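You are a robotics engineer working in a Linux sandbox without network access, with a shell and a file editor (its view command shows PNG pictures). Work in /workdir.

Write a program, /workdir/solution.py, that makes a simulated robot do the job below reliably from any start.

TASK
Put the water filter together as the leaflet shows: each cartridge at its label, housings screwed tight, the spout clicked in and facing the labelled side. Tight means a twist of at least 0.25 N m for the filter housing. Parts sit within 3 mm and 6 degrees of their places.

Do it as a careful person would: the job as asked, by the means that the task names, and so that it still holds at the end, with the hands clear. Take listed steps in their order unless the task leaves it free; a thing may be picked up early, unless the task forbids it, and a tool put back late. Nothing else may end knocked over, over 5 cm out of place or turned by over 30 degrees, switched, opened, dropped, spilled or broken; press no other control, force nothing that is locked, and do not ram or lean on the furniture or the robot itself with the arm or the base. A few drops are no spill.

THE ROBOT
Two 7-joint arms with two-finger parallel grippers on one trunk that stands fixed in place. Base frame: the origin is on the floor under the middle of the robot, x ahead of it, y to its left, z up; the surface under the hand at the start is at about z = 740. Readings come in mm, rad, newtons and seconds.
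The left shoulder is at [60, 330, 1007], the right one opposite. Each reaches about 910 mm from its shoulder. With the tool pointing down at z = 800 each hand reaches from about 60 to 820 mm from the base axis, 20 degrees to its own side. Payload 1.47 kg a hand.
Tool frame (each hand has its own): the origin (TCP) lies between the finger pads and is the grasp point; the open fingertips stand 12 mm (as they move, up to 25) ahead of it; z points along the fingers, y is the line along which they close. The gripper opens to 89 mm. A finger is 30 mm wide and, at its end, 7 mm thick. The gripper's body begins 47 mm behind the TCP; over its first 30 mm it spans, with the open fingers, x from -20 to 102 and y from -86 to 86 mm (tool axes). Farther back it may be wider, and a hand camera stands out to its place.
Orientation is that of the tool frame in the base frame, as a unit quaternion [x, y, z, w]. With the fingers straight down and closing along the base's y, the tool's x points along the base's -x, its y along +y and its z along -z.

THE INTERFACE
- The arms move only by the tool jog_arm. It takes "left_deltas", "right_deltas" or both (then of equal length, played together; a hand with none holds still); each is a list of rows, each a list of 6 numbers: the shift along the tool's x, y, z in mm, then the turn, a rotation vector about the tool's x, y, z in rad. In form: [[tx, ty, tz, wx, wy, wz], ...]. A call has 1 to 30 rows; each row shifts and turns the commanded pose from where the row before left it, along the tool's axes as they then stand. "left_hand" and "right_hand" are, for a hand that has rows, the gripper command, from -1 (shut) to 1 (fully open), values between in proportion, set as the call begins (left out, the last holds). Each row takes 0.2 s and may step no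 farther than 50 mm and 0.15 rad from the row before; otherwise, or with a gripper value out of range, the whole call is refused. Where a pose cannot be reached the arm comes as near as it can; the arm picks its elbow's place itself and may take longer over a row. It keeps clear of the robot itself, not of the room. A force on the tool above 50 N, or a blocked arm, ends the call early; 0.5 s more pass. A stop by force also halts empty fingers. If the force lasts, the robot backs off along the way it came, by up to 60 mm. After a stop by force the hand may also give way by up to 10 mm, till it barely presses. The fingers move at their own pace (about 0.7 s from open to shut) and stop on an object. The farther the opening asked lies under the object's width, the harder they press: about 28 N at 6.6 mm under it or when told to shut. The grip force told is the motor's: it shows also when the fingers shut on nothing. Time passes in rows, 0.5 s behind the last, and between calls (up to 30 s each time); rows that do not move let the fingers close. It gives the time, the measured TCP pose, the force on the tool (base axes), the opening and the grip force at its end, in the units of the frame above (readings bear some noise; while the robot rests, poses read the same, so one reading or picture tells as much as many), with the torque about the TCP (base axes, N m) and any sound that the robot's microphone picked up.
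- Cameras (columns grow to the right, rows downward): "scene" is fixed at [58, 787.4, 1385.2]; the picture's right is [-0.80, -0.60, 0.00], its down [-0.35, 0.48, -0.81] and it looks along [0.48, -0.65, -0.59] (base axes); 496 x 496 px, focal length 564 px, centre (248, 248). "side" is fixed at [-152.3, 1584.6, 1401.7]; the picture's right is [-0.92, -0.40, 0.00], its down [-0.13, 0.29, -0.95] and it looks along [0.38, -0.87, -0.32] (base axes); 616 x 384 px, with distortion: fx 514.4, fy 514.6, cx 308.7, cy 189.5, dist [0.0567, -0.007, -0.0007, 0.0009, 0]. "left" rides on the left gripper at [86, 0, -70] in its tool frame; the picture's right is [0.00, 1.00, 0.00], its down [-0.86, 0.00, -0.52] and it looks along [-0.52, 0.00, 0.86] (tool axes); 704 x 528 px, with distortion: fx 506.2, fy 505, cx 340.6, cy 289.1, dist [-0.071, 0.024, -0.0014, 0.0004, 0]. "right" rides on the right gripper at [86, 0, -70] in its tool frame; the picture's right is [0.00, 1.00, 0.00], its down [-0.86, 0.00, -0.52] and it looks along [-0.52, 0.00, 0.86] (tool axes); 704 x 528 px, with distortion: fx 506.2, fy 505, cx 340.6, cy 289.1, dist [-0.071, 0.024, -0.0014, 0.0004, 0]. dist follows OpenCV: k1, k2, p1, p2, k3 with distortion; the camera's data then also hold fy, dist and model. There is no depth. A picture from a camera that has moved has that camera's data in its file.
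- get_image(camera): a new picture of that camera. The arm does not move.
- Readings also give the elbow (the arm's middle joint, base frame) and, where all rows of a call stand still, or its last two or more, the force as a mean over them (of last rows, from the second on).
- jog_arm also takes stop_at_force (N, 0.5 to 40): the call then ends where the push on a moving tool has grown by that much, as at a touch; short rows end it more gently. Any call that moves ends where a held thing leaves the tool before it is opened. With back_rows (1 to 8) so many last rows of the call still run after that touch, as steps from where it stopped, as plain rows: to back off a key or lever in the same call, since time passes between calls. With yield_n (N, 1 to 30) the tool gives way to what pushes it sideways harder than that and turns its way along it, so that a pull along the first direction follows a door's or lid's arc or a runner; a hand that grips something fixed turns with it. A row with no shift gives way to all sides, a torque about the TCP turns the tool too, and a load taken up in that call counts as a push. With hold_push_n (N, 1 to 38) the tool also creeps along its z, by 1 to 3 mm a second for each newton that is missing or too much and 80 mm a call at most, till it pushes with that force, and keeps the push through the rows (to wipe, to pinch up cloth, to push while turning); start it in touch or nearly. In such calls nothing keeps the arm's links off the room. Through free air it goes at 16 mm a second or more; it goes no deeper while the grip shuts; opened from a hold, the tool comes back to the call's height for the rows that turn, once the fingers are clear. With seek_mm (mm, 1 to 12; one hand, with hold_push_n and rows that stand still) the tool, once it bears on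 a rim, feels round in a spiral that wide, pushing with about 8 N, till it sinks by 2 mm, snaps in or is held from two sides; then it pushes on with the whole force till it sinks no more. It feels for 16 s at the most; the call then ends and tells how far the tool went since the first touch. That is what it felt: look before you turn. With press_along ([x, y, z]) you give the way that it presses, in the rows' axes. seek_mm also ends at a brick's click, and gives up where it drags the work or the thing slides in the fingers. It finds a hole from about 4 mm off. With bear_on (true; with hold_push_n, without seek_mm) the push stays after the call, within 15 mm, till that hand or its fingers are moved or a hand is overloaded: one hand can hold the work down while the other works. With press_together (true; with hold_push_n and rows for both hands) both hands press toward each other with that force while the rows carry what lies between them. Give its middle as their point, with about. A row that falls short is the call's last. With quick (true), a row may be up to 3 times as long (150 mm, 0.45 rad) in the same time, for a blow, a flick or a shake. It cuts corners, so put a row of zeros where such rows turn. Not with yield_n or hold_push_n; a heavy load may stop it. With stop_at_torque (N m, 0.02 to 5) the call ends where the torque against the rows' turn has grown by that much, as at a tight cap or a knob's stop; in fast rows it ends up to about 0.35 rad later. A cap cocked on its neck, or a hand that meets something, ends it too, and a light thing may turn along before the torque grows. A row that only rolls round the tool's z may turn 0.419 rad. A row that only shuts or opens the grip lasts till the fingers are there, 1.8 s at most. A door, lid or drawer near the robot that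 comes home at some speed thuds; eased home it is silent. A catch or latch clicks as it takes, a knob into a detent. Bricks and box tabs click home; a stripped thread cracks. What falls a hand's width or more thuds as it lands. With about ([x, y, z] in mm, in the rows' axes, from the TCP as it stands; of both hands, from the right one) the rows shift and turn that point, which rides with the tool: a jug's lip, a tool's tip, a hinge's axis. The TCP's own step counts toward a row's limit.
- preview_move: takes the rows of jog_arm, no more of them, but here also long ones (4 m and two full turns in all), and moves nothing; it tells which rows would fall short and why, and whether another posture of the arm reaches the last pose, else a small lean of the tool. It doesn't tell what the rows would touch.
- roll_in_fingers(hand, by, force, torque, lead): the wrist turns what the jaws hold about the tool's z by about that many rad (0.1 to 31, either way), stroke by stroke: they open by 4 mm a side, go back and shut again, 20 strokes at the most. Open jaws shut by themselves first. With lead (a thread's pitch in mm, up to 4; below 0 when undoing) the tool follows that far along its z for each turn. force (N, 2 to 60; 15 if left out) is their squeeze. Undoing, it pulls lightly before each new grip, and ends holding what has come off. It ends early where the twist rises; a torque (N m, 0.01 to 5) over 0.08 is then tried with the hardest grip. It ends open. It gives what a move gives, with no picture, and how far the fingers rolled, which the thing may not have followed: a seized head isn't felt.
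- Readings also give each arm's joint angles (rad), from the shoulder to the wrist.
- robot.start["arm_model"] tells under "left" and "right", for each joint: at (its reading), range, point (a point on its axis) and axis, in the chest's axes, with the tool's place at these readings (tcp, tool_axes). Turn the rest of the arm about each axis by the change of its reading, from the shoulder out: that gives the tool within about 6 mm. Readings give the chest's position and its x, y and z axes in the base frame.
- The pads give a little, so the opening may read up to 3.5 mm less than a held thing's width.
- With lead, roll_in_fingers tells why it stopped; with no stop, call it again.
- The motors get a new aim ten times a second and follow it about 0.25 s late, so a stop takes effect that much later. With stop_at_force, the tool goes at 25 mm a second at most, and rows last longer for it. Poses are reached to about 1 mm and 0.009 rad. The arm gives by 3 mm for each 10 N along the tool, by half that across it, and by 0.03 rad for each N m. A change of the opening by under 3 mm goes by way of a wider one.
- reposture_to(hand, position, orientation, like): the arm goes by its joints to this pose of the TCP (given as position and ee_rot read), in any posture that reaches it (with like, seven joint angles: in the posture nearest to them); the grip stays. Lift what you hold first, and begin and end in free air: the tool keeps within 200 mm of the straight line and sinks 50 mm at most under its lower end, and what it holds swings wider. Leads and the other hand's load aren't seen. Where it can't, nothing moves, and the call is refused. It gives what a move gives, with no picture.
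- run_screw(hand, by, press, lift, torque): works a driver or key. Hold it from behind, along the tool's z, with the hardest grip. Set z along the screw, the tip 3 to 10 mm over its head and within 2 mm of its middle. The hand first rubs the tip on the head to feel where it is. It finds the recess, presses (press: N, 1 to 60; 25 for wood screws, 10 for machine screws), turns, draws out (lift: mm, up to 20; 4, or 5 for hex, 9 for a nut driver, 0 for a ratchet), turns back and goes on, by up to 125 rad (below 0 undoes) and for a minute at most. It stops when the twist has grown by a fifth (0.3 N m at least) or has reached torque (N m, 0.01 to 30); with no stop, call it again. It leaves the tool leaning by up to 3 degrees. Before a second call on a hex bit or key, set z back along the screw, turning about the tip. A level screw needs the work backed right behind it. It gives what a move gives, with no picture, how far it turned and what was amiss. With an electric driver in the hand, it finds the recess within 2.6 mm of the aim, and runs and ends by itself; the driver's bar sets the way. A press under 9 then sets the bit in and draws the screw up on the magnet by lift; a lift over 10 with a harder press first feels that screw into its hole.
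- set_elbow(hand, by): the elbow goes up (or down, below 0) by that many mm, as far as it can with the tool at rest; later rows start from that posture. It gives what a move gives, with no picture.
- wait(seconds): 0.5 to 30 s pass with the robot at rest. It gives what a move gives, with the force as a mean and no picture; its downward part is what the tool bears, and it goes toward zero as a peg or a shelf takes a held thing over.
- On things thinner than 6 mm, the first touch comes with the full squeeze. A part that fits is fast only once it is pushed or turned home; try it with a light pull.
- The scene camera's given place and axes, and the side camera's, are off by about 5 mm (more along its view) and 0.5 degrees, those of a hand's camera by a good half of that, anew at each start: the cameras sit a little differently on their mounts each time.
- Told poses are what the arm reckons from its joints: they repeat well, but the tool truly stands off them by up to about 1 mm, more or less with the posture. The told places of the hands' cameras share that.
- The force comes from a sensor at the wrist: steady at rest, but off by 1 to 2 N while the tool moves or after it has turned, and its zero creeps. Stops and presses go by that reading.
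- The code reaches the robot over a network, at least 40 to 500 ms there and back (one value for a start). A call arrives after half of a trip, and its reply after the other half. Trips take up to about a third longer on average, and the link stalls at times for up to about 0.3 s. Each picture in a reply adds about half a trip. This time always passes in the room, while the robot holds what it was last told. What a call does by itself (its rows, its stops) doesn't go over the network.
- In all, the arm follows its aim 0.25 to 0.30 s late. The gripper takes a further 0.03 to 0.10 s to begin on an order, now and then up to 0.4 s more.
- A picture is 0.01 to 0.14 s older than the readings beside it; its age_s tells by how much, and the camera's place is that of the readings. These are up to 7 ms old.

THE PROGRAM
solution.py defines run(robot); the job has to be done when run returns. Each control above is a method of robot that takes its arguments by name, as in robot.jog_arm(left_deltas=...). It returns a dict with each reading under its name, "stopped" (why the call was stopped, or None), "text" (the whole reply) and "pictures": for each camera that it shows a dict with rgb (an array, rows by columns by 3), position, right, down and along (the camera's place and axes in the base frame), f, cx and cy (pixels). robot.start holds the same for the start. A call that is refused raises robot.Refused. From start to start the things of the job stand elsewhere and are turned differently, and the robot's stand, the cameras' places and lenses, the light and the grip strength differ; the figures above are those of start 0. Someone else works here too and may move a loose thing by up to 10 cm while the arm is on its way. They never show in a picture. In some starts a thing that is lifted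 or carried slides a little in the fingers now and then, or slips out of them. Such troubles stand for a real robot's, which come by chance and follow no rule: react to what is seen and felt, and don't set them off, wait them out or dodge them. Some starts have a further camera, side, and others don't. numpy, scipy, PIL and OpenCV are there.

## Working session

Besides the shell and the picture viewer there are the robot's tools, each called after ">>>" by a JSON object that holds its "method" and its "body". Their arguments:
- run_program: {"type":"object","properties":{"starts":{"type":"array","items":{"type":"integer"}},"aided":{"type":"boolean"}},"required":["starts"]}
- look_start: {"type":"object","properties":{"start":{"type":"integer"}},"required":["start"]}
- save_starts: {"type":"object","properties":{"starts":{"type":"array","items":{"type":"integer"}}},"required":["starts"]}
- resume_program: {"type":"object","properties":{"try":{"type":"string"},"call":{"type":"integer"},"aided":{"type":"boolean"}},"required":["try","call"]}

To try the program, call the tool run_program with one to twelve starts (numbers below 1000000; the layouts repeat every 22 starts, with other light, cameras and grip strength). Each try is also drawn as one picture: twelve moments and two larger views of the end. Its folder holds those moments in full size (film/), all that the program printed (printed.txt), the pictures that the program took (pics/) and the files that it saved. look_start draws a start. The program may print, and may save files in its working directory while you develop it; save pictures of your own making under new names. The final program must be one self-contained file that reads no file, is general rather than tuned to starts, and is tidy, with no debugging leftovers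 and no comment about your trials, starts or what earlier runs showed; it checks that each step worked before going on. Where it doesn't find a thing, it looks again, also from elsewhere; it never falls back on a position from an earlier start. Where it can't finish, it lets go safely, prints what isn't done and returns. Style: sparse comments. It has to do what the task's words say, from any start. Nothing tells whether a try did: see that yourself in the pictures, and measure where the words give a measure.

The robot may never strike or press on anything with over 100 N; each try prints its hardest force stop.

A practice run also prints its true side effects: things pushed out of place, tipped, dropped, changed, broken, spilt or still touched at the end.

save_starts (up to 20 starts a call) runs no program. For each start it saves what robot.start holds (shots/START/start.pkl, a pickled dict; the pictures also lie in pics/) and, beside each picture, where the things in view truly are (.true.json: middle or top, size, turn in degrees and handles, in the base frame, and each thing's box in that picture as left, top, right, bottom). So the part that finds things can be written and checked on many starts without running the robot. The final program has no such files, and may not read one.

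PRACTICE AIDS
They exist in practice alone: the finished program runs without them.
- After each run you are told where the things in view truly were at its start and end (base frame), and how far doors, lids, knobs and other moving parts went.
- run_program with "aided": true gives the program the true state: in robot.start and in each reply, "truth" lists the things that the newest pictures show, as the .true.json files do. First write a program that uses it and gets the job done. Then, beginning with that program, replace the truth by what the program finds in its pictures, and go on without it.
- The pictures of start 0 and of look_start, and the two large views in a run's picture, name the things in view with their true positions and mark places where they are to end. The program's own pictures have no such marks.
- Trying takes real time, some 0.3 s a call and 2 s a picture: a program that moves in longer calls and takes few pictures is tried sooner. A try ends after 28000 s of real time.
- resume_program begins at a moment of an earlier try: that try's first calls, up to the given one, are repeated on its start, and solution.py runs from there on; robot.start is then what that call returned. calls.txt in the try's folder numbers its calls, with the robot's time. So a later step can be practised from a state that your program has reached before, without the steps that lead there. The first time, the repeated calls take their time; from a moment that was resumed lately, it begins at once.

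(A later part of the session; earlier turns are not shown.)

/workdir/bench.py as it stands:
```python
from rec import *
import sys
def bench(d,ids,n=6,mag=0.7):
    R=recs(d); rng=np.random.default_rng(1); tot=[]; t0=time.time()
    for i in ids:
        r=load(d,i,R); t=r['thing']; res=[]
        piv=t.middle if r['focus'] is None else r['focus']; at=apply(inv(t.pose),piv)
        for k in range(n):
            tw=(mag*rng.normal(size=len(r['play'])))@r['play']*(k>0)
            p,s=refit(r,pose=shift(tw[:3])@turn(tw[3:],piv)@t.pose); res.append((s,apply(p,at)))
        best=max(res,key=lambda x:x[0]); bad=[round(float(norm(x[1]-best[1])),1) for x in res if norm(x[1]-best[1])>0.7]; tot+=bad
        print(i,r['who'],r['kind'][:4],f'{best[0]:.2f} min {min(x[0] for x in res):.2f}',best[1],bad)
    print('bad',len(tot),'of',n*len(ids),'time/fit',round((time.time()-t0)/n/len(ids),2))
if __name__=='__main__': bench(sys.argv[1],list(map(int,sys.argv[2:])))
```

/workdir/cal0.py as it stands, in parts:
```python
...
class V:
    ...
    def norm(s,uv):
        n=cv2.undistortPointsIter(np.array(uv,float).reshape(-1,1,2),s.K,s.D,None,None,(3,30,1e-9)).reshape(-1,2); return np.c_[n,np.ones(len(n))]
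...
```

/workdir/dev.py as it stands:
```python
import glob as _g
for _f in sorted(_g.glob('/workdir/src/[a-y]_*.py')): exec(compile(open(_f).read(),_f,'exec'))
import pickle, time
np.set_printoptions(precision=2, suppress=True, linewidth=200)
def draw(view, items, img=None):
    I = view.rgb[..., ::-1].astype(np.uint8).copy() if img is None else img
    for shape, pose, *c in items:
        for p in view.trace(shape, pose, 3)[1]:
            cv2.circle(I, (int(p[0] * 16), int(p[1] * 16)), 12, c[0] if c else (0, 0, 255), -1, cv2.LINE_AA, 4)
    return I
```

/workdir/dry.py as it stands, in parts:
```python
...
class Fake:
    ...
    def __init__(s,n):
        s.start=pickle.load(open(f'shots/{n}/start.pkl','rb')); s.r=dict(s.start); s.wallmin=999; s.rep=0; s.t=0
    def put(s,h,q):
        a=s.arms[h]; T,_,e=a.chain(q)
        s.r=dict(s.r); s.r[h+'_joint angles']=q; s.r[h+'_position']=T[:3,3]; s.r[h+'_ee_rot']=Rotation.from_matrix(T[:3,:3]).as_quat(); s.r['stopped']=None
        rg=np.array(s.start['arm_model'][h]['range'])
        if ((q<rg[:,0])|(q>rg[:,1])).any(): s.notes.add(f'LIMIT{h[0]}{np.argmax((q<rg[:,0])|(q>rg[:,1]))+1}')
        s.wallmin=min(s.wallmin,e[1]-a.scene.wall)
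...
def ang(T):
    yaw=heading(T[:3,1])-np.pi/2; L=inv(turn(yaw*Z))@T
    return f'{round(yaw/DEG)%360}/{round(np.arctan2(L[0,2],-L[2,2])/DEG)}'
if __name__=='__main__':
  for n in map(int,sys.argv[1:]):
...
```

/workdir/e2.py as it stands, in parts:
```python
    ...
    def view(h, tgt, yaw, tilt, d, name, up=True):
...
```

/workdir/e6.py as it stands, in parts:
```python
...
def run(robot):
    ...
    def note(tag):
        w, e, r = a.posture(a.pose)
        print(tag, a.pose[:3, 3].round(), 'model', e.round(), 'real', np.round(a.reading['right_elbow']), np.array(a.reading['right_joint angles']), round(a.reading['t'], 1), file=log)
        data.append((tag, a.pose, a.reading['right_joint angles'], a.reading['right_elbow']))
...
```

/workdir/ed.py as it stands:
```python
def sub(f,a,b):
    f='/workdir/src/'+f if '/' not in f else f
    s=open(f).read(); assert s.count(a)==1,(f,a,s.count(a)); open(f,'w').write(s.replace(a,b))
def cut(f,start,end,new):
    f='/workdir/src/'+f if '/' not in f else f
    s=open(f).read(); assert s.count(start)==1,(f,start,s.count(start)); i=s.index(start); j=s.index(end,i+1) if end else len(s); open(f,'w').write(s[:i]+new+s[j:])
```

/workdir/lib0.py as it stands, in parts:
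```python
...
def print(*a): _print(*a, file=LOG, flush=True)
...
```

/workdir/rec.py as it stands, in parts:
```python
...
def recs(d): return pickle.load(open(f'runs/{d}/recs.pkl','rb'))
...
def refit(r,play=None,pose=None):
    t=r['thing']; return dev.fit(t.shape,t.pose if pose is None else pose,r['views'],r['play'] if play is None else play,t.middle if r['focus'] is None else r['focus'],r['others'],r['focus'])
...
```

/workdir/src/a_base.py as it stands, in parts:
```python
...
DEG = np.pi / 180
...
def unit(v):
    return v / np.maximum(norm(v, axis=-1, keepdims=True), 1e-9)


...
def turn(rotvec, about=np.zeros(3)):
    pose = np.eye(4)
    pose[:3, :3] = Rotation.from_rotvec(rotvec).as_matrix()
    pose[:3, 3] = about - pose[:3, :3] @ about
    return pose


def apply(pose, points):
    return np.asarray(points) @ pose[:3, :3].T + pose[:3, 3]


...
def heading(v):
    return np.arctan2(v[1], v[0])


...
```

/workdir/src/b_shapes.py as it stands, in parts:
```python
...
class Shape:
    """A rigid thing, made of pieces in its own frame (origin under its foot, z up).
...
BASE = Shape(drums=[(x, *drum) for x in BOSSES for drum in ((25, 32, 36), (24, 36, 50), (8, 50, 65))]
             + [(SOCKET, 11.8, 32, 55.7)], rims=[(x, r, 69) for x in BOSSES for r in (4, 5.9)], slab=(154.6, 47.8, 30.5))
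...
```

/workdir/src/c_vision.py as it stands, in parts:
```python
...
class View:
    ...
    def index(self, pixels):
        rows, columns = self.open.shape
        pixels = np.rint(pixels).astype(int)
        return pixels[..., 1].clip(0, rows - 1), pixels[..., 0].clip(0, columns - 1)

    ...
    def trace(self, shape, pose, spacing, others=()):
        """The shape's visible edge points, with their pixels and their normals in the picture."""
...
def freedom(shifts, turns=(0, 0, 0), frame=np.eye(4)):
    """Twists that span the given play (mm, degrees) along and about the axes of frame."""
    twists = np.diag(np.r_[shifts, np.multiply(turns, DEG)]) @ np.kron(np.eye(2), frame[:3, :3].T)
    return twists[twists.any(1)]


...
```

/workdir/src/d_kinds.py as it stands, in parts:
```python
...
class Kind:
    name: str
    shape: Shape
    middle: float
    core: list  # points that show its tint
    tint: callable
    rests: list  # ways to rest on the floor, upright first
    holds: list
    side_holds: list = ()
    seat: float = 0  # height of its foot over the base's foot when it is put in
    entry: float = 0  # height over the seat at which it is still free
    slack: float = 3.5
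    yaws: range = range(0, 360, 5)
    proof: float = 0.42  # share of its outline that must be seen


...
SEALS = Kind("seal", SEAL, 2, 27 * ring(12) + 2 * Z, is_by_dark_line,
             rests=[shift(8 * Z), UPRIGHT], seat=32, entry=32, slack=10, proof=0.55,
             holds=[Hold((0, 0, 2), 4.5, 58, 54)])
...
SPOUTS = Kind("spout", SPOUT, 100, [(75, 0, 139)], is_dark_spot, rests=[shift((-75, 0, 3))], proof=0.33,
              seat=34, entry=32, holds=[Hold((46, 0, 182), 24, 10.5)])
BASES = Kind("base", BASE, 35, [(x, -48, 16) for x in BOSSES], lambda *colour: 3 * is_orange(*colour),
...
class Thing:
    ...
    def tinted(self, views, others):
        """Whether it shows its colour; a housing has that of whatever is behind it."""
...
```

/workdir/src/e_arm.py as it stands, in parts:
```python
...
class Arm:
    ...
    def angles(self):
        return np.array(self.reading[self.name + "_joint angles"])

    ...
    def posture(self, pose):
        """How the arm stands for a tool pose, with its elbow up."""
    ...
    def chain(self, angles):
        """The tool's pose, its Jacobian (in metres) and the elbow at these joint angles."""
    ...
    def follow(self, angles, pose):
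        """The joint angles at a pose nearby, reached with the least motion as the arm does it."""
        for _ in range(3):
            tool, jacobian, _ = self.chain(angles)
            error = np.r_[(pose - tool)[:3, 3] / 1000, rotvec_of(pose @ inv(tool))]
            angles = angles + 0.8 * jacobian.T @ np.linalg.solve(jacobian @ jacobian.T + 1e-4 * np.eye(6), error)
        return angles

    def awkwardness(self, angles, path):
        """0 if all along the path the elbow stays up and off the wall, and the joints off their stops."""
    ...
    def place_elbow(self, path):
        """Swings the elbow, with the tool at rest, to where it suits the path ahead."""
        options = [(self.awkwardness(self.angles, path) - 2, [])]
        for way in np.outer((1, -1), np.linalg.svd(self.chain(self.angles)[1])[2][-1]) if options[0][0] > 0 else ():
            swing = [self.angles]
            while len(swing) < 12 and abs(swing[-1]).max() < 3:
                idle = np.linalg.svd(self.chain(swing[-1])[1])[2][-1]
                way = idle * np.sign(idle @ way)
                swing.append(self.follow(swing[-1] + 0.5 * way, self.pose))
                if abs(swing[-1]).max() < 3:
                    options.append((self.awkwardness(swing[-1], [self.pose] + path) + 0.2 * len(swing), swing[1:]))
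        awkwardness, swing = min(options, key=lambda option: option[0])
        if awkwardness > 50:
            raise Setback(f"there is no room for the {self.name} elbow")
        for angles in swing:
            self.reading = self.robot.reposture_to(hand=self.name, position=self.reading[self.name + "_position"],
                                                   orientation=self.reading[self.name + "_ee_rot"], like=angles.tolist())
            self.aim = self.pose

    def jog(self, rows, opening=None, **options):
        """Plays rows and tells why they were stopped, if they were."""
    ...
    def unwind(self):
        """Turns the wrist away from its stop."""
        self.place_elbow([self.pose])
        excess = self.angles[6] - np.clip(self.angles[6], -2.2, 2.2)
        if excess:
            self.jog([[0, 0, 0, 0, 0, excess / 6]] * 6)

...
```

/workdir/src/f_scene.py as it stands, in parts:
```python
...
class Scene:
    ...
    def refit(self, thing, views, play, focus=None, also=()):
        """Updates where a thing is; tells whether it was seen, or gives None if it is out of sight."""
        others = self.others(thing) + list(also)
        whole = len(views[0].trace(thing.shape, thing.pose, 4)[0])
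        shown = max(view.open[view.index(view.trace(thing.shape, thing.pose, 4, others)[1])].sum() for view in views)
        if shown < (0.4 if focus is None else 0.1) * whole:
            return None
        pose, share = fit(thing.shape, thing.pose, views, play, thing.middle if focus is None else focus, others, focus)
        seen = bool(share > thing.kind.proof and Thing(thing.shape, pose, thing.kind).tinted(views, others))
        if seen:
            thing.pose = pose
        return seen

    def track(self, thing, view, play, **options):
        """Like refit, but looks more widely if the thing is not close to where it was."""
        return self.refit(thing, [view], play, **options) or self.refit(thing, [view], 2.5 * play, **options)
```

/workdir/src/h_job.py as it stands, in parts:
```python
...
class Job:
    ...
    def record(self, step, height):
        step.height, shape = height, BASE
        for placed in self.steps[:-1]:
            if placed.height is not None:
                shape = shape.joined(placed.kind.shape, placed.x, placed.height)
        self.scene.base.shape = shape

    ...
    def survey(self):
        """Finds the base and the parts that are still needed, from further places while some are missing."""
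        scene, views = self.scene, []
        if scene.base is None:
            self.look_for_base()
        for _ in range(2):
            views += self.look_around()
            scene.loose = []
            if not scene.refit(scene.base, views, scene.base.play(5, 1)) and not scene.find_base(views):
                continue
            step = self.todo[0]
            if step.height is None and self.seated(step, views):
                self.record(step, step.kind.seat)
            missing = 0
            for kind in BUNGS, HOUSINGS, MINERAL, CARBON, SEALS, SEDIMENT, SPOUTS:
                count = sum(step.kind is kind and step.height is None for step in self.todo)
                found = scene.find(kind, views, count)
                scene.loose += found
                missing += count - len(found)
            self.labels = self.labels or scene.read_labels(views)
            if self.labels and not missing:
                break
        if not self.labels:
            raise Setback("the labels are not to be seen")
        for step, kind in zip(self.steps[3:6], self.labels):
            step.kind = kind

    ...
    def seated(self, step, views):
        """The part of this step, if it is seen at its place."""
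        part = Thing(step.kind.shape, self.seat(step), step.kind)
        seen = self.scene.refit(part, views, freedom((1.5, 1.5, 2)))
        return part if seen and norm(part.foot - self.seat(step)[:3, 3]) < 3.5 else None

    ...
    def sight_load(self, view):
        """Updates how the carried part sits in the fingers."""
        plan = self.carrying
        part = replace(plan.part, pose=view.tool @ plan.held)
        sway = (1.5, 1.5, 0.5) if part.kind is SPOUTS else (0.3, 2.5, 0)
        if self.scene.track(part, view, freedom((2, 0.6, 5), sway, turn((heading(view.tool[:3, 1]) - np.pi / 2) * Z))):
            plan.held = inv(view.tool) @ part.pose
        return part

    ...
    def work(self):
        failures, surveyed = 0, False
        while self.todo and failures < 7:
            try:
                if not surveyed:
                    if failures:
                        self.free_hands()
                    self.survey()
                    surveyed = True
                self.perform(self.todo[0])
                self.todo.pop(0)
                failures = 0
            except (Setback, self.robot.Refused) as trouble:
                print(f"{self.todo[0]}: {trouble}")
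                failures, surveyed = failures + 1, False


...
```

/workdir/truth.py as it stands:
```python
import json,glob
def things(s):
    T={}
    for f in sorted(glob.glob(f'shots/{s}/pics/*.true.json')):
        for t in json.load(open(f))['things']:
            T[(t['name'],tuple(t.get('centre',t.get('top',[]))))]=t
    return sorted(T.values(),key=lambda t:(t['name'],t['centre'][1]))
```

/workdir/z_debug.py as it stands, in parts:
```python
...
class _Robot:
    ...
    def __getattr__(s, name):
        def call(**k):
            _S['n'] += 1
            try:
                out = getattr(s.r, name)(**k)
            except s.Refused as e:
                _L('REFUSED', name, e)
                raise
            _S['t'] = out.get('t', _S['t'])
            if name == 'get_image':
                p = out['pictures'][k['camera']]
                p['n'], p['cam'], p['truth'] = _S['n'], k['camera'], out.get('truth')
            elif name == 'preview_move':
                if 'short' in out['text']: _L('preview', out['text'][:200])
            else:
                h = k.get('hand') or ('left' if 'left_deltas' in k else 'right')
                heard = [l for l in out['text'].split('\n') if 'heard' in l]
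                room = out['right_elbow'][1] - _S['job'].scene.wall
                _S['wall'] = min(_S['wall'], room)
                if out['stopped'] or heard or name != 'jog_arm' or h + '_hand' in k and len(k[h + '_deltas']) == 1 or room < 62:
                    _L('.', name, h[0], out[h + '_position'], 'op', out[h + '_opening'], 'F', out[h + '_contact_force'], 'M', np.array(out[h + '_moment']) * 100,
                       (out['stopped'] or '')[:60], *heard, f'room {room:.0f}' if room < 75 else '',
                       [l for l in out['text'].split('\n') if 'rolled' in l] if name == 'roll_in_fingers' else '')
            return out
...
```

```bash
cd /workdir; cat > tmp/a.py <<'E'
import bench,rec
from rec import *
ol=rec.load
def load(d,i,R):
    r=ol(d,i,R); v=r['views'][0]
    r['play']=freedom((2,0.6,3),(2.5,4,0),turn((heading(v.tool[:3,1])-np.pi/2)*Z)); 
    p,s=refit(r); print((inv(v.tool)@p)[:3,2:].T.ravel(),(inv(v.tool)@r['before'])[:3,2:].T.ravel())
    return r
bench.load=load
bench.bench('011_start20',[7,20,22,33,60,62],10)
E
./py tmp/a.py
```

```text
[ 0.06 -0.02 -1.   -1.15  0.03 18.7 ] [ 0.07 -0.   -1.   -1.17  0.12 18.78]
7 sight_load seal 0.99 min 0.97 [593.1  225.8  812.73] []
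[ 0.07  0.05 -1.   -0.32 -0.24 17.79] [ 0.07  0.   -1.   -0.09  0.   18.86]
20 sight_load seal 0.99 min 0.97 [592.69 141.69 846.21] [0.7]
[ 0.07  0.05 -1.   -0.17 -0.23 17.62] [ 0.07  0.01 -1.    0.44  0.01 16.54]
22 sight_load seal 0.97 min 0.95 [591.63 141.46 810.83] []
[-0.3   0.02 -0.95  0.4  -0.13 16.19] [-0.22  0.02 -0.98  0.43 -0.16 16.98]
33 sight_load seal 0.97 min 0.67 [592.65 141.19 805.32] [0.8, 1.6]
[ 0.19 -0.03 -0.98 -0.02  0.02 17.54] [ 0.21 -0.   -0.98 -0.53  0.   18.05]
60 sight_load seal 0.94 min 0.88 [592.58 141.32 846.64] []
[ 0.19 -0.03 -0.98 -0.01  0.07 17.52] [ 0.2  -0.   -0.98 -0.25  0.19 17.78]
62 sight_load seal 0.94 min 0.72 [593.79 140.9  813.22] [1.7]
bad 4 of 60 time/fit 0.04
```

```bash
cd /workdir; cat > tmp/a.py <<'E'
import dry,sys
from dry import *
for n in range(22):
    s=pickle.load(open(f'shots/{n}/start.pkl','rb'))
    print(n,np.array(s['right_joint angles']),np.array(s['right_position']).round(),np.array(s['right_elbow']).round(),np.array(s['left_joint angles']),np.array(s['left_position']).round())
print(np.array(s['arm_model']['right']['range']).T)
oput=Fake.put
def put(s,h,q):
    oput(s,h,q); a=s.arms[h];T,_,e=a.chain(q)
    if h=='right': print(h,q,round(a.posture(T).roll,2),T[:3,3].round(),ang(T),e.round()); s.c=getattr(s,'c',0)+1
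    if getattr(s,'c',0)>20: sys.exit()
Fake.put=put
sys.argv=['x','7']
src=open('dry.py').read().split("if __name__=='__main__':")[1]
exec('if 1:'+src)
E
./py tmp/a.py
```

```text
0 [ 1.44 -0.42 -0.84  2.01 -0.31  1.43 -2.45] [ 430. -170. 1068.] [  87. -423. 1288.] [ 0.93 -0.35 -0.46  2.02 -0.15  1.44 -2.63] [ 422.  190. 1083.]
1 [ 1.11 -0.53 -0.44  2.12 -0.22  1.51 -2.4 ] [ 356. -164. 1091.] [  33. -434. 1284.] [ 1.07 -0.43 -0.39  2.06 -0.16  1.49 -2.42] [ 367.  137. 1094.]
2 [ 1.43 -0.49 -0.82  2.   -0.35  1.5  -2.44] [ 423. -187. 1082.] [  83. -441. 1282.] [ 0.47 -0.11  0.03  1.98  0.    1.28 -2.63] [ 449.  112. 1033.]
3 [ 0.76 -0.36 -0.15  2.1  -0.05  1.4  -2.51] [ 372. -124. 1071.] [  26. -374. 1299.] [-1.06 -0.55  0.9   2.09  0.43  1.43  2.83] [ 450.  298. 1048.]
4 [ 0.99 -0.51 -0.35  2.11 -0.17  1.51 -2.45] [ 355. -164. 1097.] [  21. -423. 1287.] [ 1.52 -0.61 -0.98  2.07 -0.5   1.46 -2.45] [ 447.  236. 1047.]
5 [ 1.13 -0.5  -0.44  2.02 -0.2   1.58 -2.4 ] [ 358. -159. 1120.] [  39. -428. 1287.] [ 0.92 -0.36 -0.27  1.93 -0.09  1.55 -2.47] [ 371.  126. 1123.]
6 [ 1.15 -0.55 -0.65  2.12 -0.32  1.48 -2.53] [ 404. -227. 1073.] [  42. -449. 1279.] [ 1.41 -0.45 -0.81  1.99 -0.32  1.47 -2.46] [ 426.  180. 1080.]
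7 [ 1.28 -0.76 -0.73  2.21 -0.47  1.55 -2.43] [ 384. -258. 1063.] [  43. -505. 1247.] [ 0.92 -0.35 -0.26  2.07 -0.09  1.41 -2.46] [ 374.  116. 1074.]
8 [ 1.44 -0.5  -0.83  2.04 -0.36  1.46 -2.43] [ 423. -187. 1068.] [  84. -444. 1281.] [ 1.06 -0.47 -0.4   2.07 -0.18  1.51 -2.42] [ 361.  152. 1099.]
9 [ 1.42 -0.52 -0.82  2.06 -0.38  1.46 -2.43] [ 421. -192. 1067.] [  81. -449. 1279.] [ 0.73 -0.14 -0.22  1.97 -0.03  1.3  -2.62] [ 447.  121. 1042.]
10 [ 1.34 -0.68 -0.73  2.07 -0.43  1.62 -2.43] [ 394. -243. 1098.] [  58. -489. 1259.] [ 0.43  0.02  0.08  1.73 -0.    1.4  -2.63] [ 482.   92. 1069.]
11 [ 1.34 -0.68 -0.73  2.08 -0.44  1.6  -2.43] [ 394. -241. 1093.] [  59. -488. 1259.] [ 0.75 -0.26  0.08  1.83  0.02  1.57 -2.31] [ 319.   33. 1135.]
12 [ 1.35 -0.62 -0.73  2.01 -0.4   1.61 -2.45] [ 401. -230. 1108.] [  63. -473. 1268.] [ 0.67 -0.36 -0.28  2.18 -0.1   1.31 -2.71] [ 415.  205. 1040.]
13 [ 1.32 -0.72 -0.71  2.08 -0.45  1.64 -2.43] [ 387. -254. 1100.] [  52. -498. 1253.] [ 1.25 -0.25 -0.7   1.97 -0.16  1.36 -2.54] [ 441.  140. 1058.]
14 [ 1.02 -0.45 -0.37  2.1  -0.16  1.47 -2.44] [ 364. -146. 1088.] [  33. -412. 1292.] [ 1.08 -0.48 -0.4   1.99 -0.18  1.6  -2.43] [ 357.  161. 1129.]
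15 [ 1.11 -0.44 -0.42  1.96 -0.17  1.59 -2.41] [ 364. -145. 1127.] [  43. -412. 1293.] [ 0.93 -0.36 -0.27  1.94 -0.09  1.54 -2.47] [ 371.  125. 1120.]
16 [ 1.2  -0.62 -0.67  2.1  -0.37  1.55 -2.5 ] [ 396. -241. 1088.] [  42. -469. 1270.] [ 0.73 -0.31 -0.1   1.95 -0.03  1.5  -2.5 ] [ 376.  110. 1107.]
17 [ 0.99 -0.43 -0.33  1.95 -0.14  1.6  -2.46] [ 362. -150. 1134.] [  32. -404. 1294.] [ 0.81 -0.37 -0.18  2.05 -0.07  1.46 -2.5 ] [ 370.  128. 1089.]
18 [ 0.81 -0.29 -0.15  1.94 -0.04  1.48 -2.48] [ 378. -100. 1102.] [  43. -359. 1303.] [ 1.46 -0.69 -0.82  2.11 -0.49  1.55 -2.37] [ 404.  224. 1070.]
19 [ 1.13 -0.64 -0.44  2.06 -0.26  1.67 -2.4 ] [ 337. -200. 1131.] [  22. -462. 1271.] [ 0.69 -0.31 -0.07  1.97 -0.02  1.48 -2.51] [ 376.  109. 1103.]
20 [ 1.45 -0.32 -0.85  1.97 -0.24  1.39 -2.48] [ 440. -146. 1063.] [  92. -394. 1296.] [ 1.17 -0.49 -0.48  2.1  -0.22  1.48 -2.38] [ 362.  148. 1085.]
21 [ 1.02 -0.24 -0.52  2.07 -0.12  1.28 -2.59] [ 438. -151. 1032.] [  69. -366. 1302.] [ 1.62 -0.86 -0.82  2.03 -0.6   1.75 -2.25] [ 394.  243. 1102.]
[[-3.05 -2.02 -3.05 -0.05 -3.05 -1.66 -3.05]
 [ 3.05  2.06  3.05  3.16  3.05  3.11  3.05]]
right [ 1.29 -0.76 -0.73  2.2  -0.48  1.56 -2.46] 2.96 [ 384. -258. 1063.] 2/0 [  45. -507. 1246.]
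right [ 1.3  -0.77 -0.74  2.2  -0.49  1.56 -2.49] 3.0 [ 384. -258. 1063.] 4/0 [  46. -509. 1244.]
right [ 1.31 -0.77 -0.74  2.2  -0.49  1.56 -2.53] 3.04 [ 384. -258. 1063.] 7/0 [  48. -510. 1243.]
right [ 1.32 -0.78 -0.74  2.2  -0.5   1.57 -2.56] 3.08 [ 384. -258. 1063.] 9/0 [  49. -512. 1242.]
right [ 1.33 -0.79 -0.75  2.2  -0.5   1.57 -2.59] 3.12 [ 384. -258. 1063.] 11/0 [  51. -514. 1241.]
right [ 1.34 -0.79 -0.75  2.2  -0.51  1.58 -2.62] -3.13 [ 384. -258. 1063.] 13/0 [  52. -515. 1240.]
right [ 1.62 -1.01 -0.83  2.17 -0.69  1.74 -2.42] -3.13 [ 384. -258. 1063.] 13/0 [ 110. -558. 1192.]
right [ 1.88 -1.26 -0.82  2.14 -0.85  1.96 -2.23] -3.13 [ 384. -258. 1063.] 13/0 [ 177. -574. 1132.]
right [ 2.13 -1.49 -0.73  2.1  -0.98  2.22 -2.05] -3.13 [ 384. -258. 1063.] 13/0 [ 243. -556. 1069.]
right [ 2.4  -1.69 -0.57  2.06 -1.08  2.48 -1.87] -3.13 [ 384. -258. 1063.] 13/0 [ 297. -509. 1017.]
right [ 2.68 -1.82 -0.37  2.02 -1.14  2.74 -1.69] -3.13 [ 384. -258. 1063.] 13/0 [ 334. -444.  982.]
right [ 2.69 -1.83 -0.36  2.02 -1.13  2.75 -1.74] -3.07 [ 384. -260. 1063.] 16/0 [ 334. -442.  980.]
right [ 2.72 -1.84 -0.33  2.01 -1.12  2.78 -1.86] -2.91 [ 383. -265. 1064.] 24/0 [ 336. -437.  977.]
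right [ 2.74 -1.85 -0.29  2.   -1.11  2.81 -1.97] -2.75 [ 381. -270. 1065.] 32/0 [ 338. -431.  974.]
right [ 2.77 -1.86 -0.26  1.99 -1.09  2.85 -2.07] -2.59 [ 380. -275. 1066.] 40/0 [ 340. -425.  972.]
right [ 2.8  -1.87 -0.22  1.98 -1.07  2.88 -2.18] -2.44 [ 379. -280. 1066.] 48/0 [ 342. -419.  970.]
right [ 2.83 -1.87 -0.18  1.97 -1.04  2.91 -2.27] -2.28 [ 378. -285. 1067.] 56/1 [ 343. -412.  968.]
right [ 2.86 -1.88 -0.15  1.96 -1.01  2.94 -2.36] -2.12 [ 377. -289. 1068.] 64/1 [ 345. -405.  967.]
right [ 2.89 -1.88 -0.11  1.94 -0.97  2.97 -2.45] -1.96 [ 375. -294. 1069.] 72/2 [ 347. -399.  967.]
right [ 2.91 -1.88 -0.08  1.93 -0.93  3.   -2.53] -1.81 [ 374. -299. 1069.] 80/2 [ 348. -392.  967.]
right [ 2.94 -1.88 -0.05  1.91 -0.88  3.03 -2.6 ] -1.65 [ 373. -304. 1070.] 88/3 [ 349. -386.  967.]
```

```bash
cd /workdir; python3 - <<'E'
from ed import *
sub('e_arm.py','''np.clip(self.angles[6], -2.2, 2.2)
        if excess:
            self.jog([[0, 0, 0, 0, 0, excess / 6]] * 6)''','''np.clip(self.angles[6], -2.1, 2.1)
        if excess:
            self.jog([[0, 0, 0, 0, 0, self.side * excess / 6]] * 6)''')
cut('e_arm.py','''            swing = [self.angles]
''','        awkwardness, swing = min','''            swing = [self.angles]
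            while len(swing) < 12:
                idle = np.linalg.svd(self.chain(swing[-1])[1])[2][-1]
                way = idle * np.sign(idle @ way)
                swing.append(self.follow(swing[-1] + 0.5 * way, self.pose))
                before, after = (self.chain(angles)[2][1] - self.scene.wall for angles in swing[-2:])
                if abs(swing[-1]).max() > 3 or after < min(before, 70):
                    break
                options.append((self.awkwardness(swing[-1], [self.pose] + path) + 0.2 * len(swing), swing[1:]))
''')
sub('d_kinds.py','''    slack: float = 3.5
''','''    slack: float = 3.5  # height over the seat from which it may be let go
    sway: tuple = (0.7, 2.5, 0)  # degrees by which it may turn in the fingers
''')
sub('d_kinds.py','slack=10, proof=0.55,','slack=6, sway=(2.5, 4, 0), proof=0.55,')
sub('d_kinds.py','seat=34, entry=32,','seat=34, entry=32, sway=(1.5, 1.5, 0.5),')
cut('h_job.py','        sway = (1.5, 1.5, 0.5) if','            plan.held = inv(view.tool)','''        level = turn((heading(view.tool[:3, 1]) - np.pi / 2) * Z)
        if self.scene.track(part, view, freedom((2, 0.6, 4), part.kind.sway, level)):
''')
E
cat > tmp/a.py <<'E'
from rec import *
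d='011_start20'; R=recs(d)
for i,r in enumerate(R):
    if r.get('who')=='seated' or i in (24,30,35,40):
        r=load(d,i,R); t=r['thing']
        b=[o for o in r['others'] if o.shape.slab][0]; b.shape=Shape(BASE.drums,(),BASE.rims,b.shape.tubes,BASE.slab)
        whole=len(r['views'][0].trace(t.shape,t.pose,4)[0])
        sh=max(v.open[v.index(v.trace(t.shape,t.pose,4,r['others'])[1])].sum() for v in r['views'])
        p,s=refit(r)
        print(i,len(r['views']),round(sh/whole,2),round(s,2),(p-t.pose)[:3,3],Thing(t.shape,p,t.kind).tinted(r['views'],r['others']))
E
./py tmp/a.py
```

```text
1 10 0.36 0.36 [ 2.07 -0.09  2.29] False
10 1 0.28 1.0 [ 0.02 -0.06  0.58] True
12 1 0.3 1.0 [0.37 0.32 0.74] True
14 1 0.3 1.0 [-0.46  0.01  0.59] True
16 10 0.5 0.77 [-0.52 -0.23  2.14] True
24 1 0.51 0.61 [ 0.96 -0.34 -4.07] False
30 1 0.38 0.47 [-0.38  0.14  2.51] True
35 1 0.4 0.77 [ 0.7  -0.46 -1.28] True
40 1 0.17 0.3 [-0.11  0.03  5.7 ] False
47 1 0.29 0.68 [ 0.16 -0.2   0.22] True
49 1 0.3 0.46 [ 1.85 -0.64  2.49] True
51 1 0.3 0.65 [-0.54 -0.49  0.76] True
53 10 0.37 0.6 [ 1.29 -0.17  2.68] True
56 20 0.5 0.63 [ 1.45 -0.26  3.85] True
70 1 0.28 0.73 [ 0.78 -0.03  0.24] True
72 1 0.31 0.52 [ 1.87 -0.12  2.27] True
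74 1 0.3 0.65 [-0.53 -0.55  0.76] True
76 10 0.4 0.56 [1.96 0.2  2.79] True
79 20 0.4 0.6 [1.85 0.38 3.96] True
```

```bash
cd /workdir; python3 - <<'E'
from ed import *
sub('f_scene.py','(0.4 if focus is None else 0.1)','(0.2 if focus is None else 0.1)')
sub('h_job.py','''            step = self.todo[0]
            if step.height is None and self.seated(step, views):
                self.record(step, step.kind.seat)
''','')
E
cat > z_over.py <<'E'
_conf = Job.confirm
def _c(self, *a):
    try: _conf(self, *a)
    except Setback: pass
Job.confirm = _c
NUDGES = NUDGES[:3]
E
./mk z_over.py; sed -i 's/failures < 7/failures < 2/' solution.py
```

```text
(no output)
```

>>> {"method": "run_program", "body": {"starts": [7,20,5], "aided": true}}

```text
start 7: the program ran to its end; ended at 433 s after 165 calls; force stops 0; side effects: none; picture: runs/012_start7/film.png
truly, at the start (base frame, mm): housing seal middle [718.0, 65.0, 758.0], turned -90.0 degrees; sediment cartridge middle [354.0, 107.0, 792.0], turned -132.0 degrees; cartridge bung middle [615.0, 242.0, 763.0], turned 51.0 degrees; housing seal middle [718.0, -35.0, 758.0], turned -90.0 degrees; carbon cartridge middle [540.0, 261.0, 800.0], turned 140.0 degrees; cartridge bung middle [456.0, 2.0, 763.0], turned 168.0 degrees; housing seal middle [718.0, -135.0, 758.0], turned -90.0 degrees; mineral cartridge middle [494.0, 113.0, 800.0], turned -75.0 degrees; cartridge bung middle [394.0, 322.0, 755.0], turned -39.0 degrees; filter housing middle [458.0, -248.0, 820.0], turned -134.0 degrees; filter housing middle [583.0, -448.0, 820.0], turned -13.0 degrees; filter housing middle [643.0, -265.0, 820.0], turned -90.0 degrees; filter spout middle [710.0, -348.0, 852.0], turned -160.0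 degrees; filter base middle [593.0, -35.0, 783.0], turned -90.0 degrees; prep board middle [613.0, -35.0, 757.0], turned -90.0 degrees
truly, at the end (base frame, mm): housing seal middle [718.0, 65.0, 758.0], turned -90.0 degrees; sediment cartridge middle [354.0, 107.0, 792.0], turned -132.0 degrees; cartridge bung middle [615.0, 242.0, 763.0], turned 51.0 degrees; housing seal middle [718.0, -35.0, 758.0], turned -90.0 degrees; carbon cartridge middle [540.0, 261.0, 800.0], turned 140.0 degrees; cartridge bung middle [456.0, 2.0, 763.0], turned 168.0 degrees; housing seal middle [717.0, -135.0, 758.0], turned -86.0 degrees; mineral cartridge middle [494.0, 113.0, 800.0], turned -75.0 degrees; cartridge bung middle [394.0, 322.0, 755.0], turned -39.0 degrees; filter housing middle [458.0, -248.0, 820.0], turned -134.0 degrees; filter housing middle [583.0, -448.0, 820.0], turned -13.0 degrees; filter housing middle [643.0, -265.0, 820.0], turned -90.0 degrees; filter spout middle [709.0, -348.0, 852.0], turned -160.0 degrees; filter base middle [590.0, -34.0, 783.0], turned -89.0 degrees; leaflet middle [883.0, -35.0, 873.0], turned -90.0 degrees; prep board middle [613.0, -35.0, 757.0], turned -90.0 degrees
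seal at place 1: the seal at place 1 does not go in
seal at place 1: the seal at place 1 does not go in
Not done: seal at place 1, seal at place 2, seal at place 3, sediment cartridge at place 1, carbon cartridge at place 2, mineral cartridge at place 3, bung at place 1, bung at place 2, bung at place 3, housing at place 1, housing at place 2, housing at place 3, spout
t 433 cpu 376 calls 165 wall 140

start 20: the program ran to its end; ended at 538 s after 263 calls; force stops 0; side effects: none; picture: runs/012_start20/film.png
truly, at the start (base frame, mm): housing seal middle [718.0, 215.0, 758.0], turned -90.0 degrees; sediment cartridge middle [364.0, 414.0, 792.0], turned -129.0 degrees; cartridge bung middle [553.0, 527.0, 763.0], turned 155.0 degrees; housing seal middle [718.0, 115.0, 758.0], turned -90.0 degrees; carbon cartridge middle [443.0, 604.0, 792.0], turned 87.0 degrees; cartridge bung middle [571.0, 439.0, 763.0], turned -18.0 degrees; housing seal middle [718.0, 15.0, 758.0], turned -90.0 degrees; mineral cartridge middle [397.0, 322.0, 792.0], turned -73.0 degrees; cartridge bung middle [627.0, 649.0, 755.0], turned 13.0 degrees; filter housing middle [463.0, -82.0, 820.0], turned 156.0 degrees; filter housing middle [621.0, -213.0, 820.0], turned 38.0 degrees; filter housing middle [643.0, -115.0, 820.0], turned -90.0 degrees; filter spout middle [710.0, -198.0, 852.0], turned -160.0 degrees; filter base middle [593.0, 115.0, 783.0], turned -90.0 degrees; prep board middle [613.0, 115.0, 757.0], turned -90.0 degrees
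truly, at the end (base frame, mm): housing seal middle [592.0, 225.0, 783.0], turned -108.0 degrees; sediment cartridge middle [364.0, 414.0, 792.0], turned -129.0 degrees; cartridge bung middle [553.0, 527.0, 763.0], turned 155.0 degrees; housing seal middle [719.0, 116.0, 758.0], turned -90.0 degrees; carbon cartridge middle [443.0, 604.0, 792.0], turned 87.0 degrees; cartridge bung middle [571.0, 439.0, 763.0], turned -18.0 degrees; housing seal middle [718.0, 15.0, 758.0], turned -90.0 degrees; mineral cartridge middle [397.0, 322.0, 792.0], turned -73.0 degrees; cartridge bung middle [627.0, 649.0, 755.0], turned 13.0 degrees; filter housing middle [463.0, -82.0, 820.0], turned 156.0 degrees; filter housing middle [621.0, -213.0, 820.0], turned 38.0 degrees; filter housing middle [643.0, -115.0, 820.0], turned -90.0 degrees; filter spout middle [709.0, -198.0, 852.0], turned -159.0 degrees; leaflet middle [883.0, 115.0, 873.0], turned -90.0 degrees; filter base middle [593.0, 115.0, 783.0], turned -90.0 degrees; prep board middle [613.0, 115.0, 757.0], turned -90.0 degrees
seal at place 1: the seal at place 1 does not go in
seal at place 2: the seal at place 2 does not go in
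seal at place 2: the seal at place 2 does not go in
Not done: seal at place 2, seal at place 3, sediment cartridge at place 1, carbon cartridge at place 2, mineral cartridge at place 3, bung at place 1, bung at place 2, bung at place 3, housing at place 1, housing at place 2, housing at place 3, spout
t 538 cpu 291 calls 263 wall 67

start 5: the program ran to its end; ended at 1159 s after 477 calls; force stops 0; side effects: none; picture: runs/012_start5/film.png
truly, at the start (base frame, mm): housing seal middle [718.0, 165.0, 758.0], turned -90.0 degrees; sediment cartridge middle [357.0, 319.0, 792.0], turned 36.0 degrees; cartridge bung middle [469.0, 219.0, 763.0], turned 146.0 degrees; housing seal middle [718.0, 65.0, 758.0], turned -90.0 degrees; carbon cartridge middle [629.0, 560.0, 792.0], turned -45.0 degrees; cartridge bung middle [751.0, 228.0, 763.0], turned 95.0 degrees; housing seal middle [718.0, -35.0, 758.0], turned -90.0 degrees; mineral cartridge middle [462.0, 297.0, 800.0], turned -143.0 degrees; cartridge bung middle [687.0, 257.0, 763.0], turned -132.0 degrees; filter housing middle [350.0, -61.0, 812.0], turned 116.0 degrees; filter housing middle [563.0, -311.0, 820.0], turned -113.0 degrees; filter housing middle [622.0, -203.0, 820.0], turned -23.0 degrees; filter spout middle [710.0, -248.0, 852.0], turned -160.0 degrees; filter base middle [593.0, 65.0, 783.0], turned -90.0 degrees
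truly, at the end (base frame, mm): housing seal middle [592.0, 176.0, 783.0], turned -134.0 degrees; sediment cartridge middle [591.0, 177.0, 851.0], turned -8.0 degrees; cartridge bung middle [591.0, 177.0, 907.0], turned 101.0 degrees; housing seal middle [592.0, 91.0, 783.0], turned -134.0 degrees; carbon cartridge middle [591.0, 91.0, 851.0], turned -135.0 degrees; cartridge bung middle [591.0, 6.0, 907.0], turned 125.0 degrees; housing seal middle [592.0, 6.0, 783.0], turned -56.0 degrees; mineral cartridge middle [592.0, 6.0, 851.0], turned 142.0 degrees; cartridge bung middle [592.0, 92.0, 907.0], turned -147.0 degrees; filter housing middle [591.0, 176.0, 857.0], turned 137.0 degrees; filter housing middle [592.0, 91.0, 857.0], turned -123.0 degrees; filter housing middle [592.0, 6.0, 857.0], turned 77.0 degrees; filter spout middle [556.0, -59.0, 883.0], turned -90.0 degrees; filter base middle [592.0, 66.0, 783.0], turned -90.0 degrees; prep board middle [613.0, 65.0, 757.0], turned -90.0 degrees; leaflet middle [883.0, 65.0, 873.0], turned -90.0 degrees
seal at place 2: the seal at place 2 does not go in
seal at place 3: the seal at place 3 does not go in
The filter is assembled.
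t 1159 cpu 305 calls 477 wall 89
```

```bash
cd /workdir; cat > lg <<'E'
#!/bin/bash
# lg run from to : compact log between call numbers
awk -v a=${2:-0} -v b=${3:-99999} '{n=substr($1,2)+0; if(n>=a&&n<=b)print}' /workdir/runs/$1/log.txt | sed -E 's/stopped in row ([0-9]+) \([a-z]+ hand\): the force.*changed/STOP\1/; s/ +/ /g; s/\[ /[/g; s/ \]/]/g; s/jog_arm //; s/, /,/g; s/ tilt 0(\.0)?( |$)/ /g; s/sight_//; s/\. /  /g; s/ +/ /g; s/^\[([0-9]+) ([0-9]+s)\]/\1/' | cut -c1-${4:-170}
E
chmod +x lg; for s in 7 20 5; do echo == $s; ./lg 012_start$s 0 | grep -m1 -A22 'insert seal at place '$([ $s = 5 ] && echo 2 || echo 1); done
```

```text
== 7
37 insert seal at place 1
40 fit#4 load seal ok 0.99 moved [0 0.1 1.1] tilt 2.4 err [0 -0.4 1.3] tilt 2
40 fit#5 base base ok 0.67 moved [1.3 -0.8 0.5] yaw -89.8 err [-0.2 0.3 0.4] yaw -90.0
43 fit#6 load seal ok 0.98 moved [0.2 0 0.2] tilt 0.5 err [1 -0.1 0.9] 
43 fit#7 base base ok 0.71 moved [-0.2 0.1 0.3] yaw -89.6 err [-0.1 0.4 0.7] yaw -90.0
47 r [592.6,76.1,808.7] op 58.0 F [1.1,0.1,0.8] M [-3 -4 0.] stopped in row 13 (right hand): the force on the tool change 
48 fit#8 load seal NO 0.42 moved [0 0 0.9] tilt 0.7 err [-0.2 0.3 1.7] tilt 15 yaw -90.0
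48 fit#9 load seal ok 0.78 moved [2.8 0.3 7.6] tilt 7.4 err [2.4 0.6 8.4] tilt 15 yaw -90.0
48 fit#10 base base ok 0.60 moved [-0.2 -0.2 0.3] yaw -89.6 err [-0.2 0.2 1.] yaw -90.0
50 fit#11 load seal ok 0.98 moved [-1.9 -0.3 -6.9] tilt 4.9 err [0.8 0.2 1.8] tilt 4
50 fit#12 base base ok 0.59 moved [0.2 0.2 0.1] yaw -89.6 err [-0 0.4 1.1] yaw -90.0
53 r [593.5,76.1,808.6] op 58.0 F [1.1,0.2,0.9] M [1 -3 -1.] STOP9 
54 fit#13 load seal NO 0.45 moved [-0.5 -0.1 1.7] tilt 0.7 err [0.9 0.2 2.9] tilt 16 yaw -90.0
54 fit#14 load seal ok 0.83 moved [2.8 0.1 5.2] tilt 11.1 yaw -180.2 err [3.9 0.3 6.3] tilt 16 yaw -90.0
54 fit#15 base base ok 0.60 moved [-0.1 -0.3 -0.1] yaw -89.6 err [0 0.1 1.1] yaw -90.0
56 fit#16 load seal ok 0.99 moved [-2.2 -0.1 -5.] tilt 4.7 err [1.3 0.5 2.1] tilt 4
56 fit#17 base base ok 0.60 moved [-0.2 0.2 0.] yaw -89.5 err [-0.1 0.3 1.1] yaw -90.0
58 r [595.1,76.1,806.3] op 58.0 F [-0.1,-0.9,0.7] M [6 -1 1.] stopped in row 10 (right hand): the force on the tool change 
59 fit#18 load seal ok 0.60 moved [-0.6 0.1 3.7] tilt 2.7 err [0.2 0.5 5.] tilt 11 yaw -90.0
59 fit#19 base base ok 0.57 moved [-0.2 -0.1 -0.1] yaw -89.5 err [-0.2 0.2 0.9] yaw -90.0
60 SETBACK the seal at place 1 does not go in ['insert:1374']
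60 free_hands 
60 set_down 
== 20
39 insert seal at place 1
42 fit#4 load seal ok 0.98 moved [-0.4 -0 1.2] tilt 3.3 err [0.8 -0.2 -0.4] tilt 3
42 fit#5 base base ok 0.72 moved [-0.2 -0.7 0.5] yaw -90.0 err [-0.5 0.2 -0.7] yaw -90.0
45 fit#6 load seal ok 0.97 moved [0.1 -0 0.1] tilt 0.1 err [1.2 0.4 0.2] 
45 fit#7 base base ok 0.69 moved [0.2 0.3 0.2] yaw -90.0 err [-0.4 0.5 -0.5] yaw -90.0
47 l [592.1,223.8,805.4] op 58.0 F [0.2,0.5,0.6] M [-2 0 0.] STOP13 
48 fit#8 load seal ok 0.87 moved [-0.4 -0 -0.2] tilt 0.3 err [-0.1 -0.2 -0.4] tilt 1
48 fit#9 base base ok 0.68 moved [-0.1 0.1 0.2] yaw -90.0 err [-0.3 0.5 -0.3] yaw -90.0
50 fit#10 load seal ok 0.92 moved [0.3 0.1 0.3] tilt 7.4 err [0.7 -0.1 -0.] tilt 8
50 fit#11 base base ok 0.70 moved [0.2 0.1 -0.] yaw -90.0 err [-0.2 0.6 -0.3] yaw -90.0
52 l [589.9,224.9,807.5] op 58.0 F [0.1,-0.3,1.3] M [-5 2 -1.] STOP8 
53 fit#12 load seal ok 0.94 moved [-0.7 0.2 0.1] tilt 0.2 err [-0.3 -0.4 -0.1] tilt 5
53 fit#13 base base ok 0.68 moved [0 -0 -0.3] yaw -90.0 err [-0.2 0.6 -0.6] yaw -90.0
55 fit#14 load seal ok 0.99 moved [0.6 -0.2 -0.6] tilt 3.4 err [0.5 0.5 -0.9] tilt 4
55 fit#15 base base ok 0.70 moved [-0.1 0.1 -0.1] yaw -90.1 err [-0.3 0.6 -0.6] yaw -90.0
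59 l [591.8,224.3,809.4] op 58.0 F [0.8,-0.8,-0.6] M [5 1 1.] STOP7 
60 fit#16 load seal ok 0.75 moved [-0.1 -0.1 -2.8] tilt 1.5 err [0.7 -0.1 -3.3] tilt 17 yaw -105.0
60 fit#17 base base ok 0.75 moved [0.4 -0.3 0.4] yaw -90.0 err [0.1 0.4 -0.3] yaw -90.0
61 SETBACK the seal at place 1 does not go in ['insert:1374']
61 free_hands 
61 set_down 
64 fit#18 load seal NO 0.50 moved [-0.2 -0.1 4.6] tilt 6.8 err [1 -0.5 0.4] tilt 18 yaw -90.0
64 fit#19 load seal ok 0.80 moved [-0.5 -0 3.7] tilt 17.0 yaw -180.4 err [1.1 -0.4 -0.6] tilt 18 yaw -90.0
== 5
57 insert seal at place 2
60 fit#12 load seal ok 0.94 moved [-0.2 0.2 0.3] tilt 1.4 err [0.3 0.7 -1.2] tilt 1
60 fit#13 base base ok 0.68 moved [0.2 0.5 -0.2] yaw -89.9 err [0.2 1.5 -1.2] yaw -90.0
63 fit#14 load seal ok 0.97 moved [-0 0 -0.] tilt 0.3 err [0 0.6 -0.3] 
63 fit#15 base base ok 0.71 moved [-0.4 -0.3 0.1] yaw -89.9 err [-0.2 1.2 -1.2] yaw -90.0
65 l [591.3,92.9,804.9] op 58.0 F [0.1,-0.6,0.9] M [6 -1 0.] STOP13 
66 fit#16 load seal ok 0.59 moved [-0.7 0.2 -0.3] tilt 1.0 err [-0.2 0.4 -1.] tilt 1
66 fit#17 base base ok 0.65 moved [-0.2 0.1 0.1] yaw -89.9 err [-0.4 1.3 -1.1] yaw -90.0
68 fit#18 load seal ok 0.85 moved [0.6 -0.1 0.3] tilt 5.9 err [0.5 1.2 -0.5] tilt 6
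68 fit#19 base base ok 0.67 moved [-0 0 0.1] yaw -89.9 err [-0.4 1.3 -1.1] yaw -90.0
70 l [590.0,94.0,806.3] op 58.0 F [-0.2,0.0,0.8] M [2 -2 1.] STOP8 
71 fit#20 load seal ok 0.88 moved [-0.4 0.4 -1.] tilt 1.3 err [-0.4 1.5 -2.] tilt 1
71 fit#21 base base ok 0.65 moved [0 -0 0.] yaw -89.8 err [-0.3 1.3 -1.1] yaw -90.0
73 fit#22 load seal ok 0.99 moved [0.4 -0.3 0.7] tilt 0.6 err [-0.4 0.7 -0.3] tilt 1
73 fit#23 base base ok 0.67 moved [-0.1 0.1 0.1] yaw -89.8 err [-0.4 1.3 -1.] yaw -90.0
75 l [590.8,93.4,808.6] op 58.0 F [1.4,-2.0,-0.2] M [-6 0 0.] STOP7 
76 fit#24 load seal ok 0.72 moved [-0.3 0.4 -2.6] tilt 1.1 err [-0.1 1.3 -4.4] tilt 18 yaw -135.0
76 fit#25 base base ok 0.75 moved [0.3 -0.3 -0.1] yaw -89.8 err [-0.1 1 -1.1] yaw -90.0
77 SETBACK the seal at place 2 does not go in ['insert:1374']
77 free_hands 
77 set_down 
80 fit#26 load seal NO 0.48 moved [0.2 0 1.7] tilt 3.2 err [-0.3 1.4 -1.8] tilt 31 yaw -90.0
80 fit#27 load seal ok 0.96 moved [-0 -0 3.5] tilt 19.0 yaw -179.5 err [0.1 1.4 -0.1] tilt 31 yaw -90.0
```

```bash
cd /workdir; cat > tmp/a.py <<'E'
from rec import *
import re
for d in ('012_start7','012_start20','012_start5'):
    R=recs(d); L=open(f'runs/{d}/log.txt').read().split('\n')
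    for k,l in enumerate(L[:-1]):
        m=re.search(r'fit#(\d+) sight_load seal',L[k+1])
        if 'stopped in row' in l and m:
            i=int(m[1]); r=R[i]; b=R[i-1]; 
            boss=apply(b['after']@inv(b['before']),b['focus']); T=r['views'][0]['tool']
            off=(r['before'][:3,3]-boss); ax=unit(T[:3,0]*(1,1,0)); ay=unit(T[:3,1]*(1,1,0))
            tr=[t for t in r['views'][0]['pic']['truth'] if 'seal' in t['name'] and norm(np.array(t['centre'])-boss)<30][0]
            rr=load(d,i,R); best=max((refit(rr,pose=turn(a*DEG*ay,r['before'][:3,3]+2*Z)@r['before']) for a in (-15,-8,0,8,15)),key=lambda x:x[1])
            print(d[4:],i,r['views'][0]['pic']['cam'][0],'off x %.1f y %.1f z %.1f'%(off@ax,off@ay,off[2]),'pre-tilt %.1f'%(r['before'][:3,2]@ax/DEG),'true tilt',tr.get('tilt',0),'fit %.0f %.2f'%(best[0][:3,2]@ax/DEG,best[1]))
E
./py tmp/a.py
```

```text
start7 8 r off x 0.6 y 0.1 z 11.1 pre-tilt 0.0 true tilt 15 fit -14 0.99
start7 13 r off x 1.2 y 0.2 z 11.0 pre-tilt -0.2 true tilt 16 fit -15 0.94
start7 18 r off x 1.9 y -0.1 z 9.2 pre-tilt -0.1 true tilt 11 fit -10 0.91
start7 33 r off x 0.9 y -0.3 z 6.7 pre-tilt 0.1 true tilt 1 fit 0 0.78
start7 37 r off x 0.7 y -0.0 z 11.3 pre-tilt -0.3 true tilt 14 fit -14 0.92
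start7 41 r off x 1.3 y -0.1 z 9.3 pre-tilt 0.2 true tilt 5 fit 1 0.90
start20 8 l off x 0.7 y 0.5 z 7.3 pre-tilt -0.0 true tilt 1 fit -6 0.92
start20 12 l off x 0.6 y -0.0 z 9.2 pre-tilt 0.3 true tilt 5 fit -6 0.98
start20 16 l off x 2.0 y 0.1 z 11.2 pre-tilt -0.0 true tilt 17 fit 16 0.86
start20 29 l off x 0.5 y -0.2 z 7.6 pre-tilt 0.3 true tilt 6 fit -1 0.70
start20 33 l off x 0.6 y -0.5 z 6.7 pre-tilt -0.1 true tilt 1 fit 0 0.83
start20 43 l off x 0.4 y -0.1 z 6.1 pre-tilt -0.0 true tilt 1 fit 7 0.91
start20 47 l off x 1.0 y -0.2 z 9.3 pre-tilt -0.2 true tilt 9 fit -2 0.72
start20 51 l off x 1.6 y -0.3 z 11.9 pre-tilt 0.7 true tilt 15 fit 16 0.97
start20 65 l off x 0.3 y -0.3 z 10.6 pre-tilt -0.2 true tilt 14 fit -14 0.95
start20 69 l off x 0.8 y -0.2 z 10.1 pre-tilt -0.1 true tilt 13 fit -14 0.88
start20 74 l off x 1.7 y -0.4 z 8.0 pre-tilt 0.2 true tilt 9 fit -8 0.80
start5 16 l off x 0.5 y -0.6 z 7.4 pre-tilt -0.1 true tilt 1 fit 0 0.59
start5 20 l off x 0.4 y -0.2 z 9.1 pre-tilt 0.2 true tilt 1 fit 1 0.88
start5 24 l off x 2.2 y -0.2 z 11.2 pre-tilt 0.0 true tilt 18 fit 17 0.88
start5 45 r off x 1.0 y 0.3 z 7.7 pre-tilt -0.1 true tilt 3 fit -0 0.85
start5 49 r off x 0.2 y 0.4 z 10.3 pre-tilt -0.1 true tilt 2 fit -0 0.95
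start5 53 r off x 0.6 y 0.4 z 8.8 pre-tilt 0.1 true tilt 3 fit 6 0.91
```

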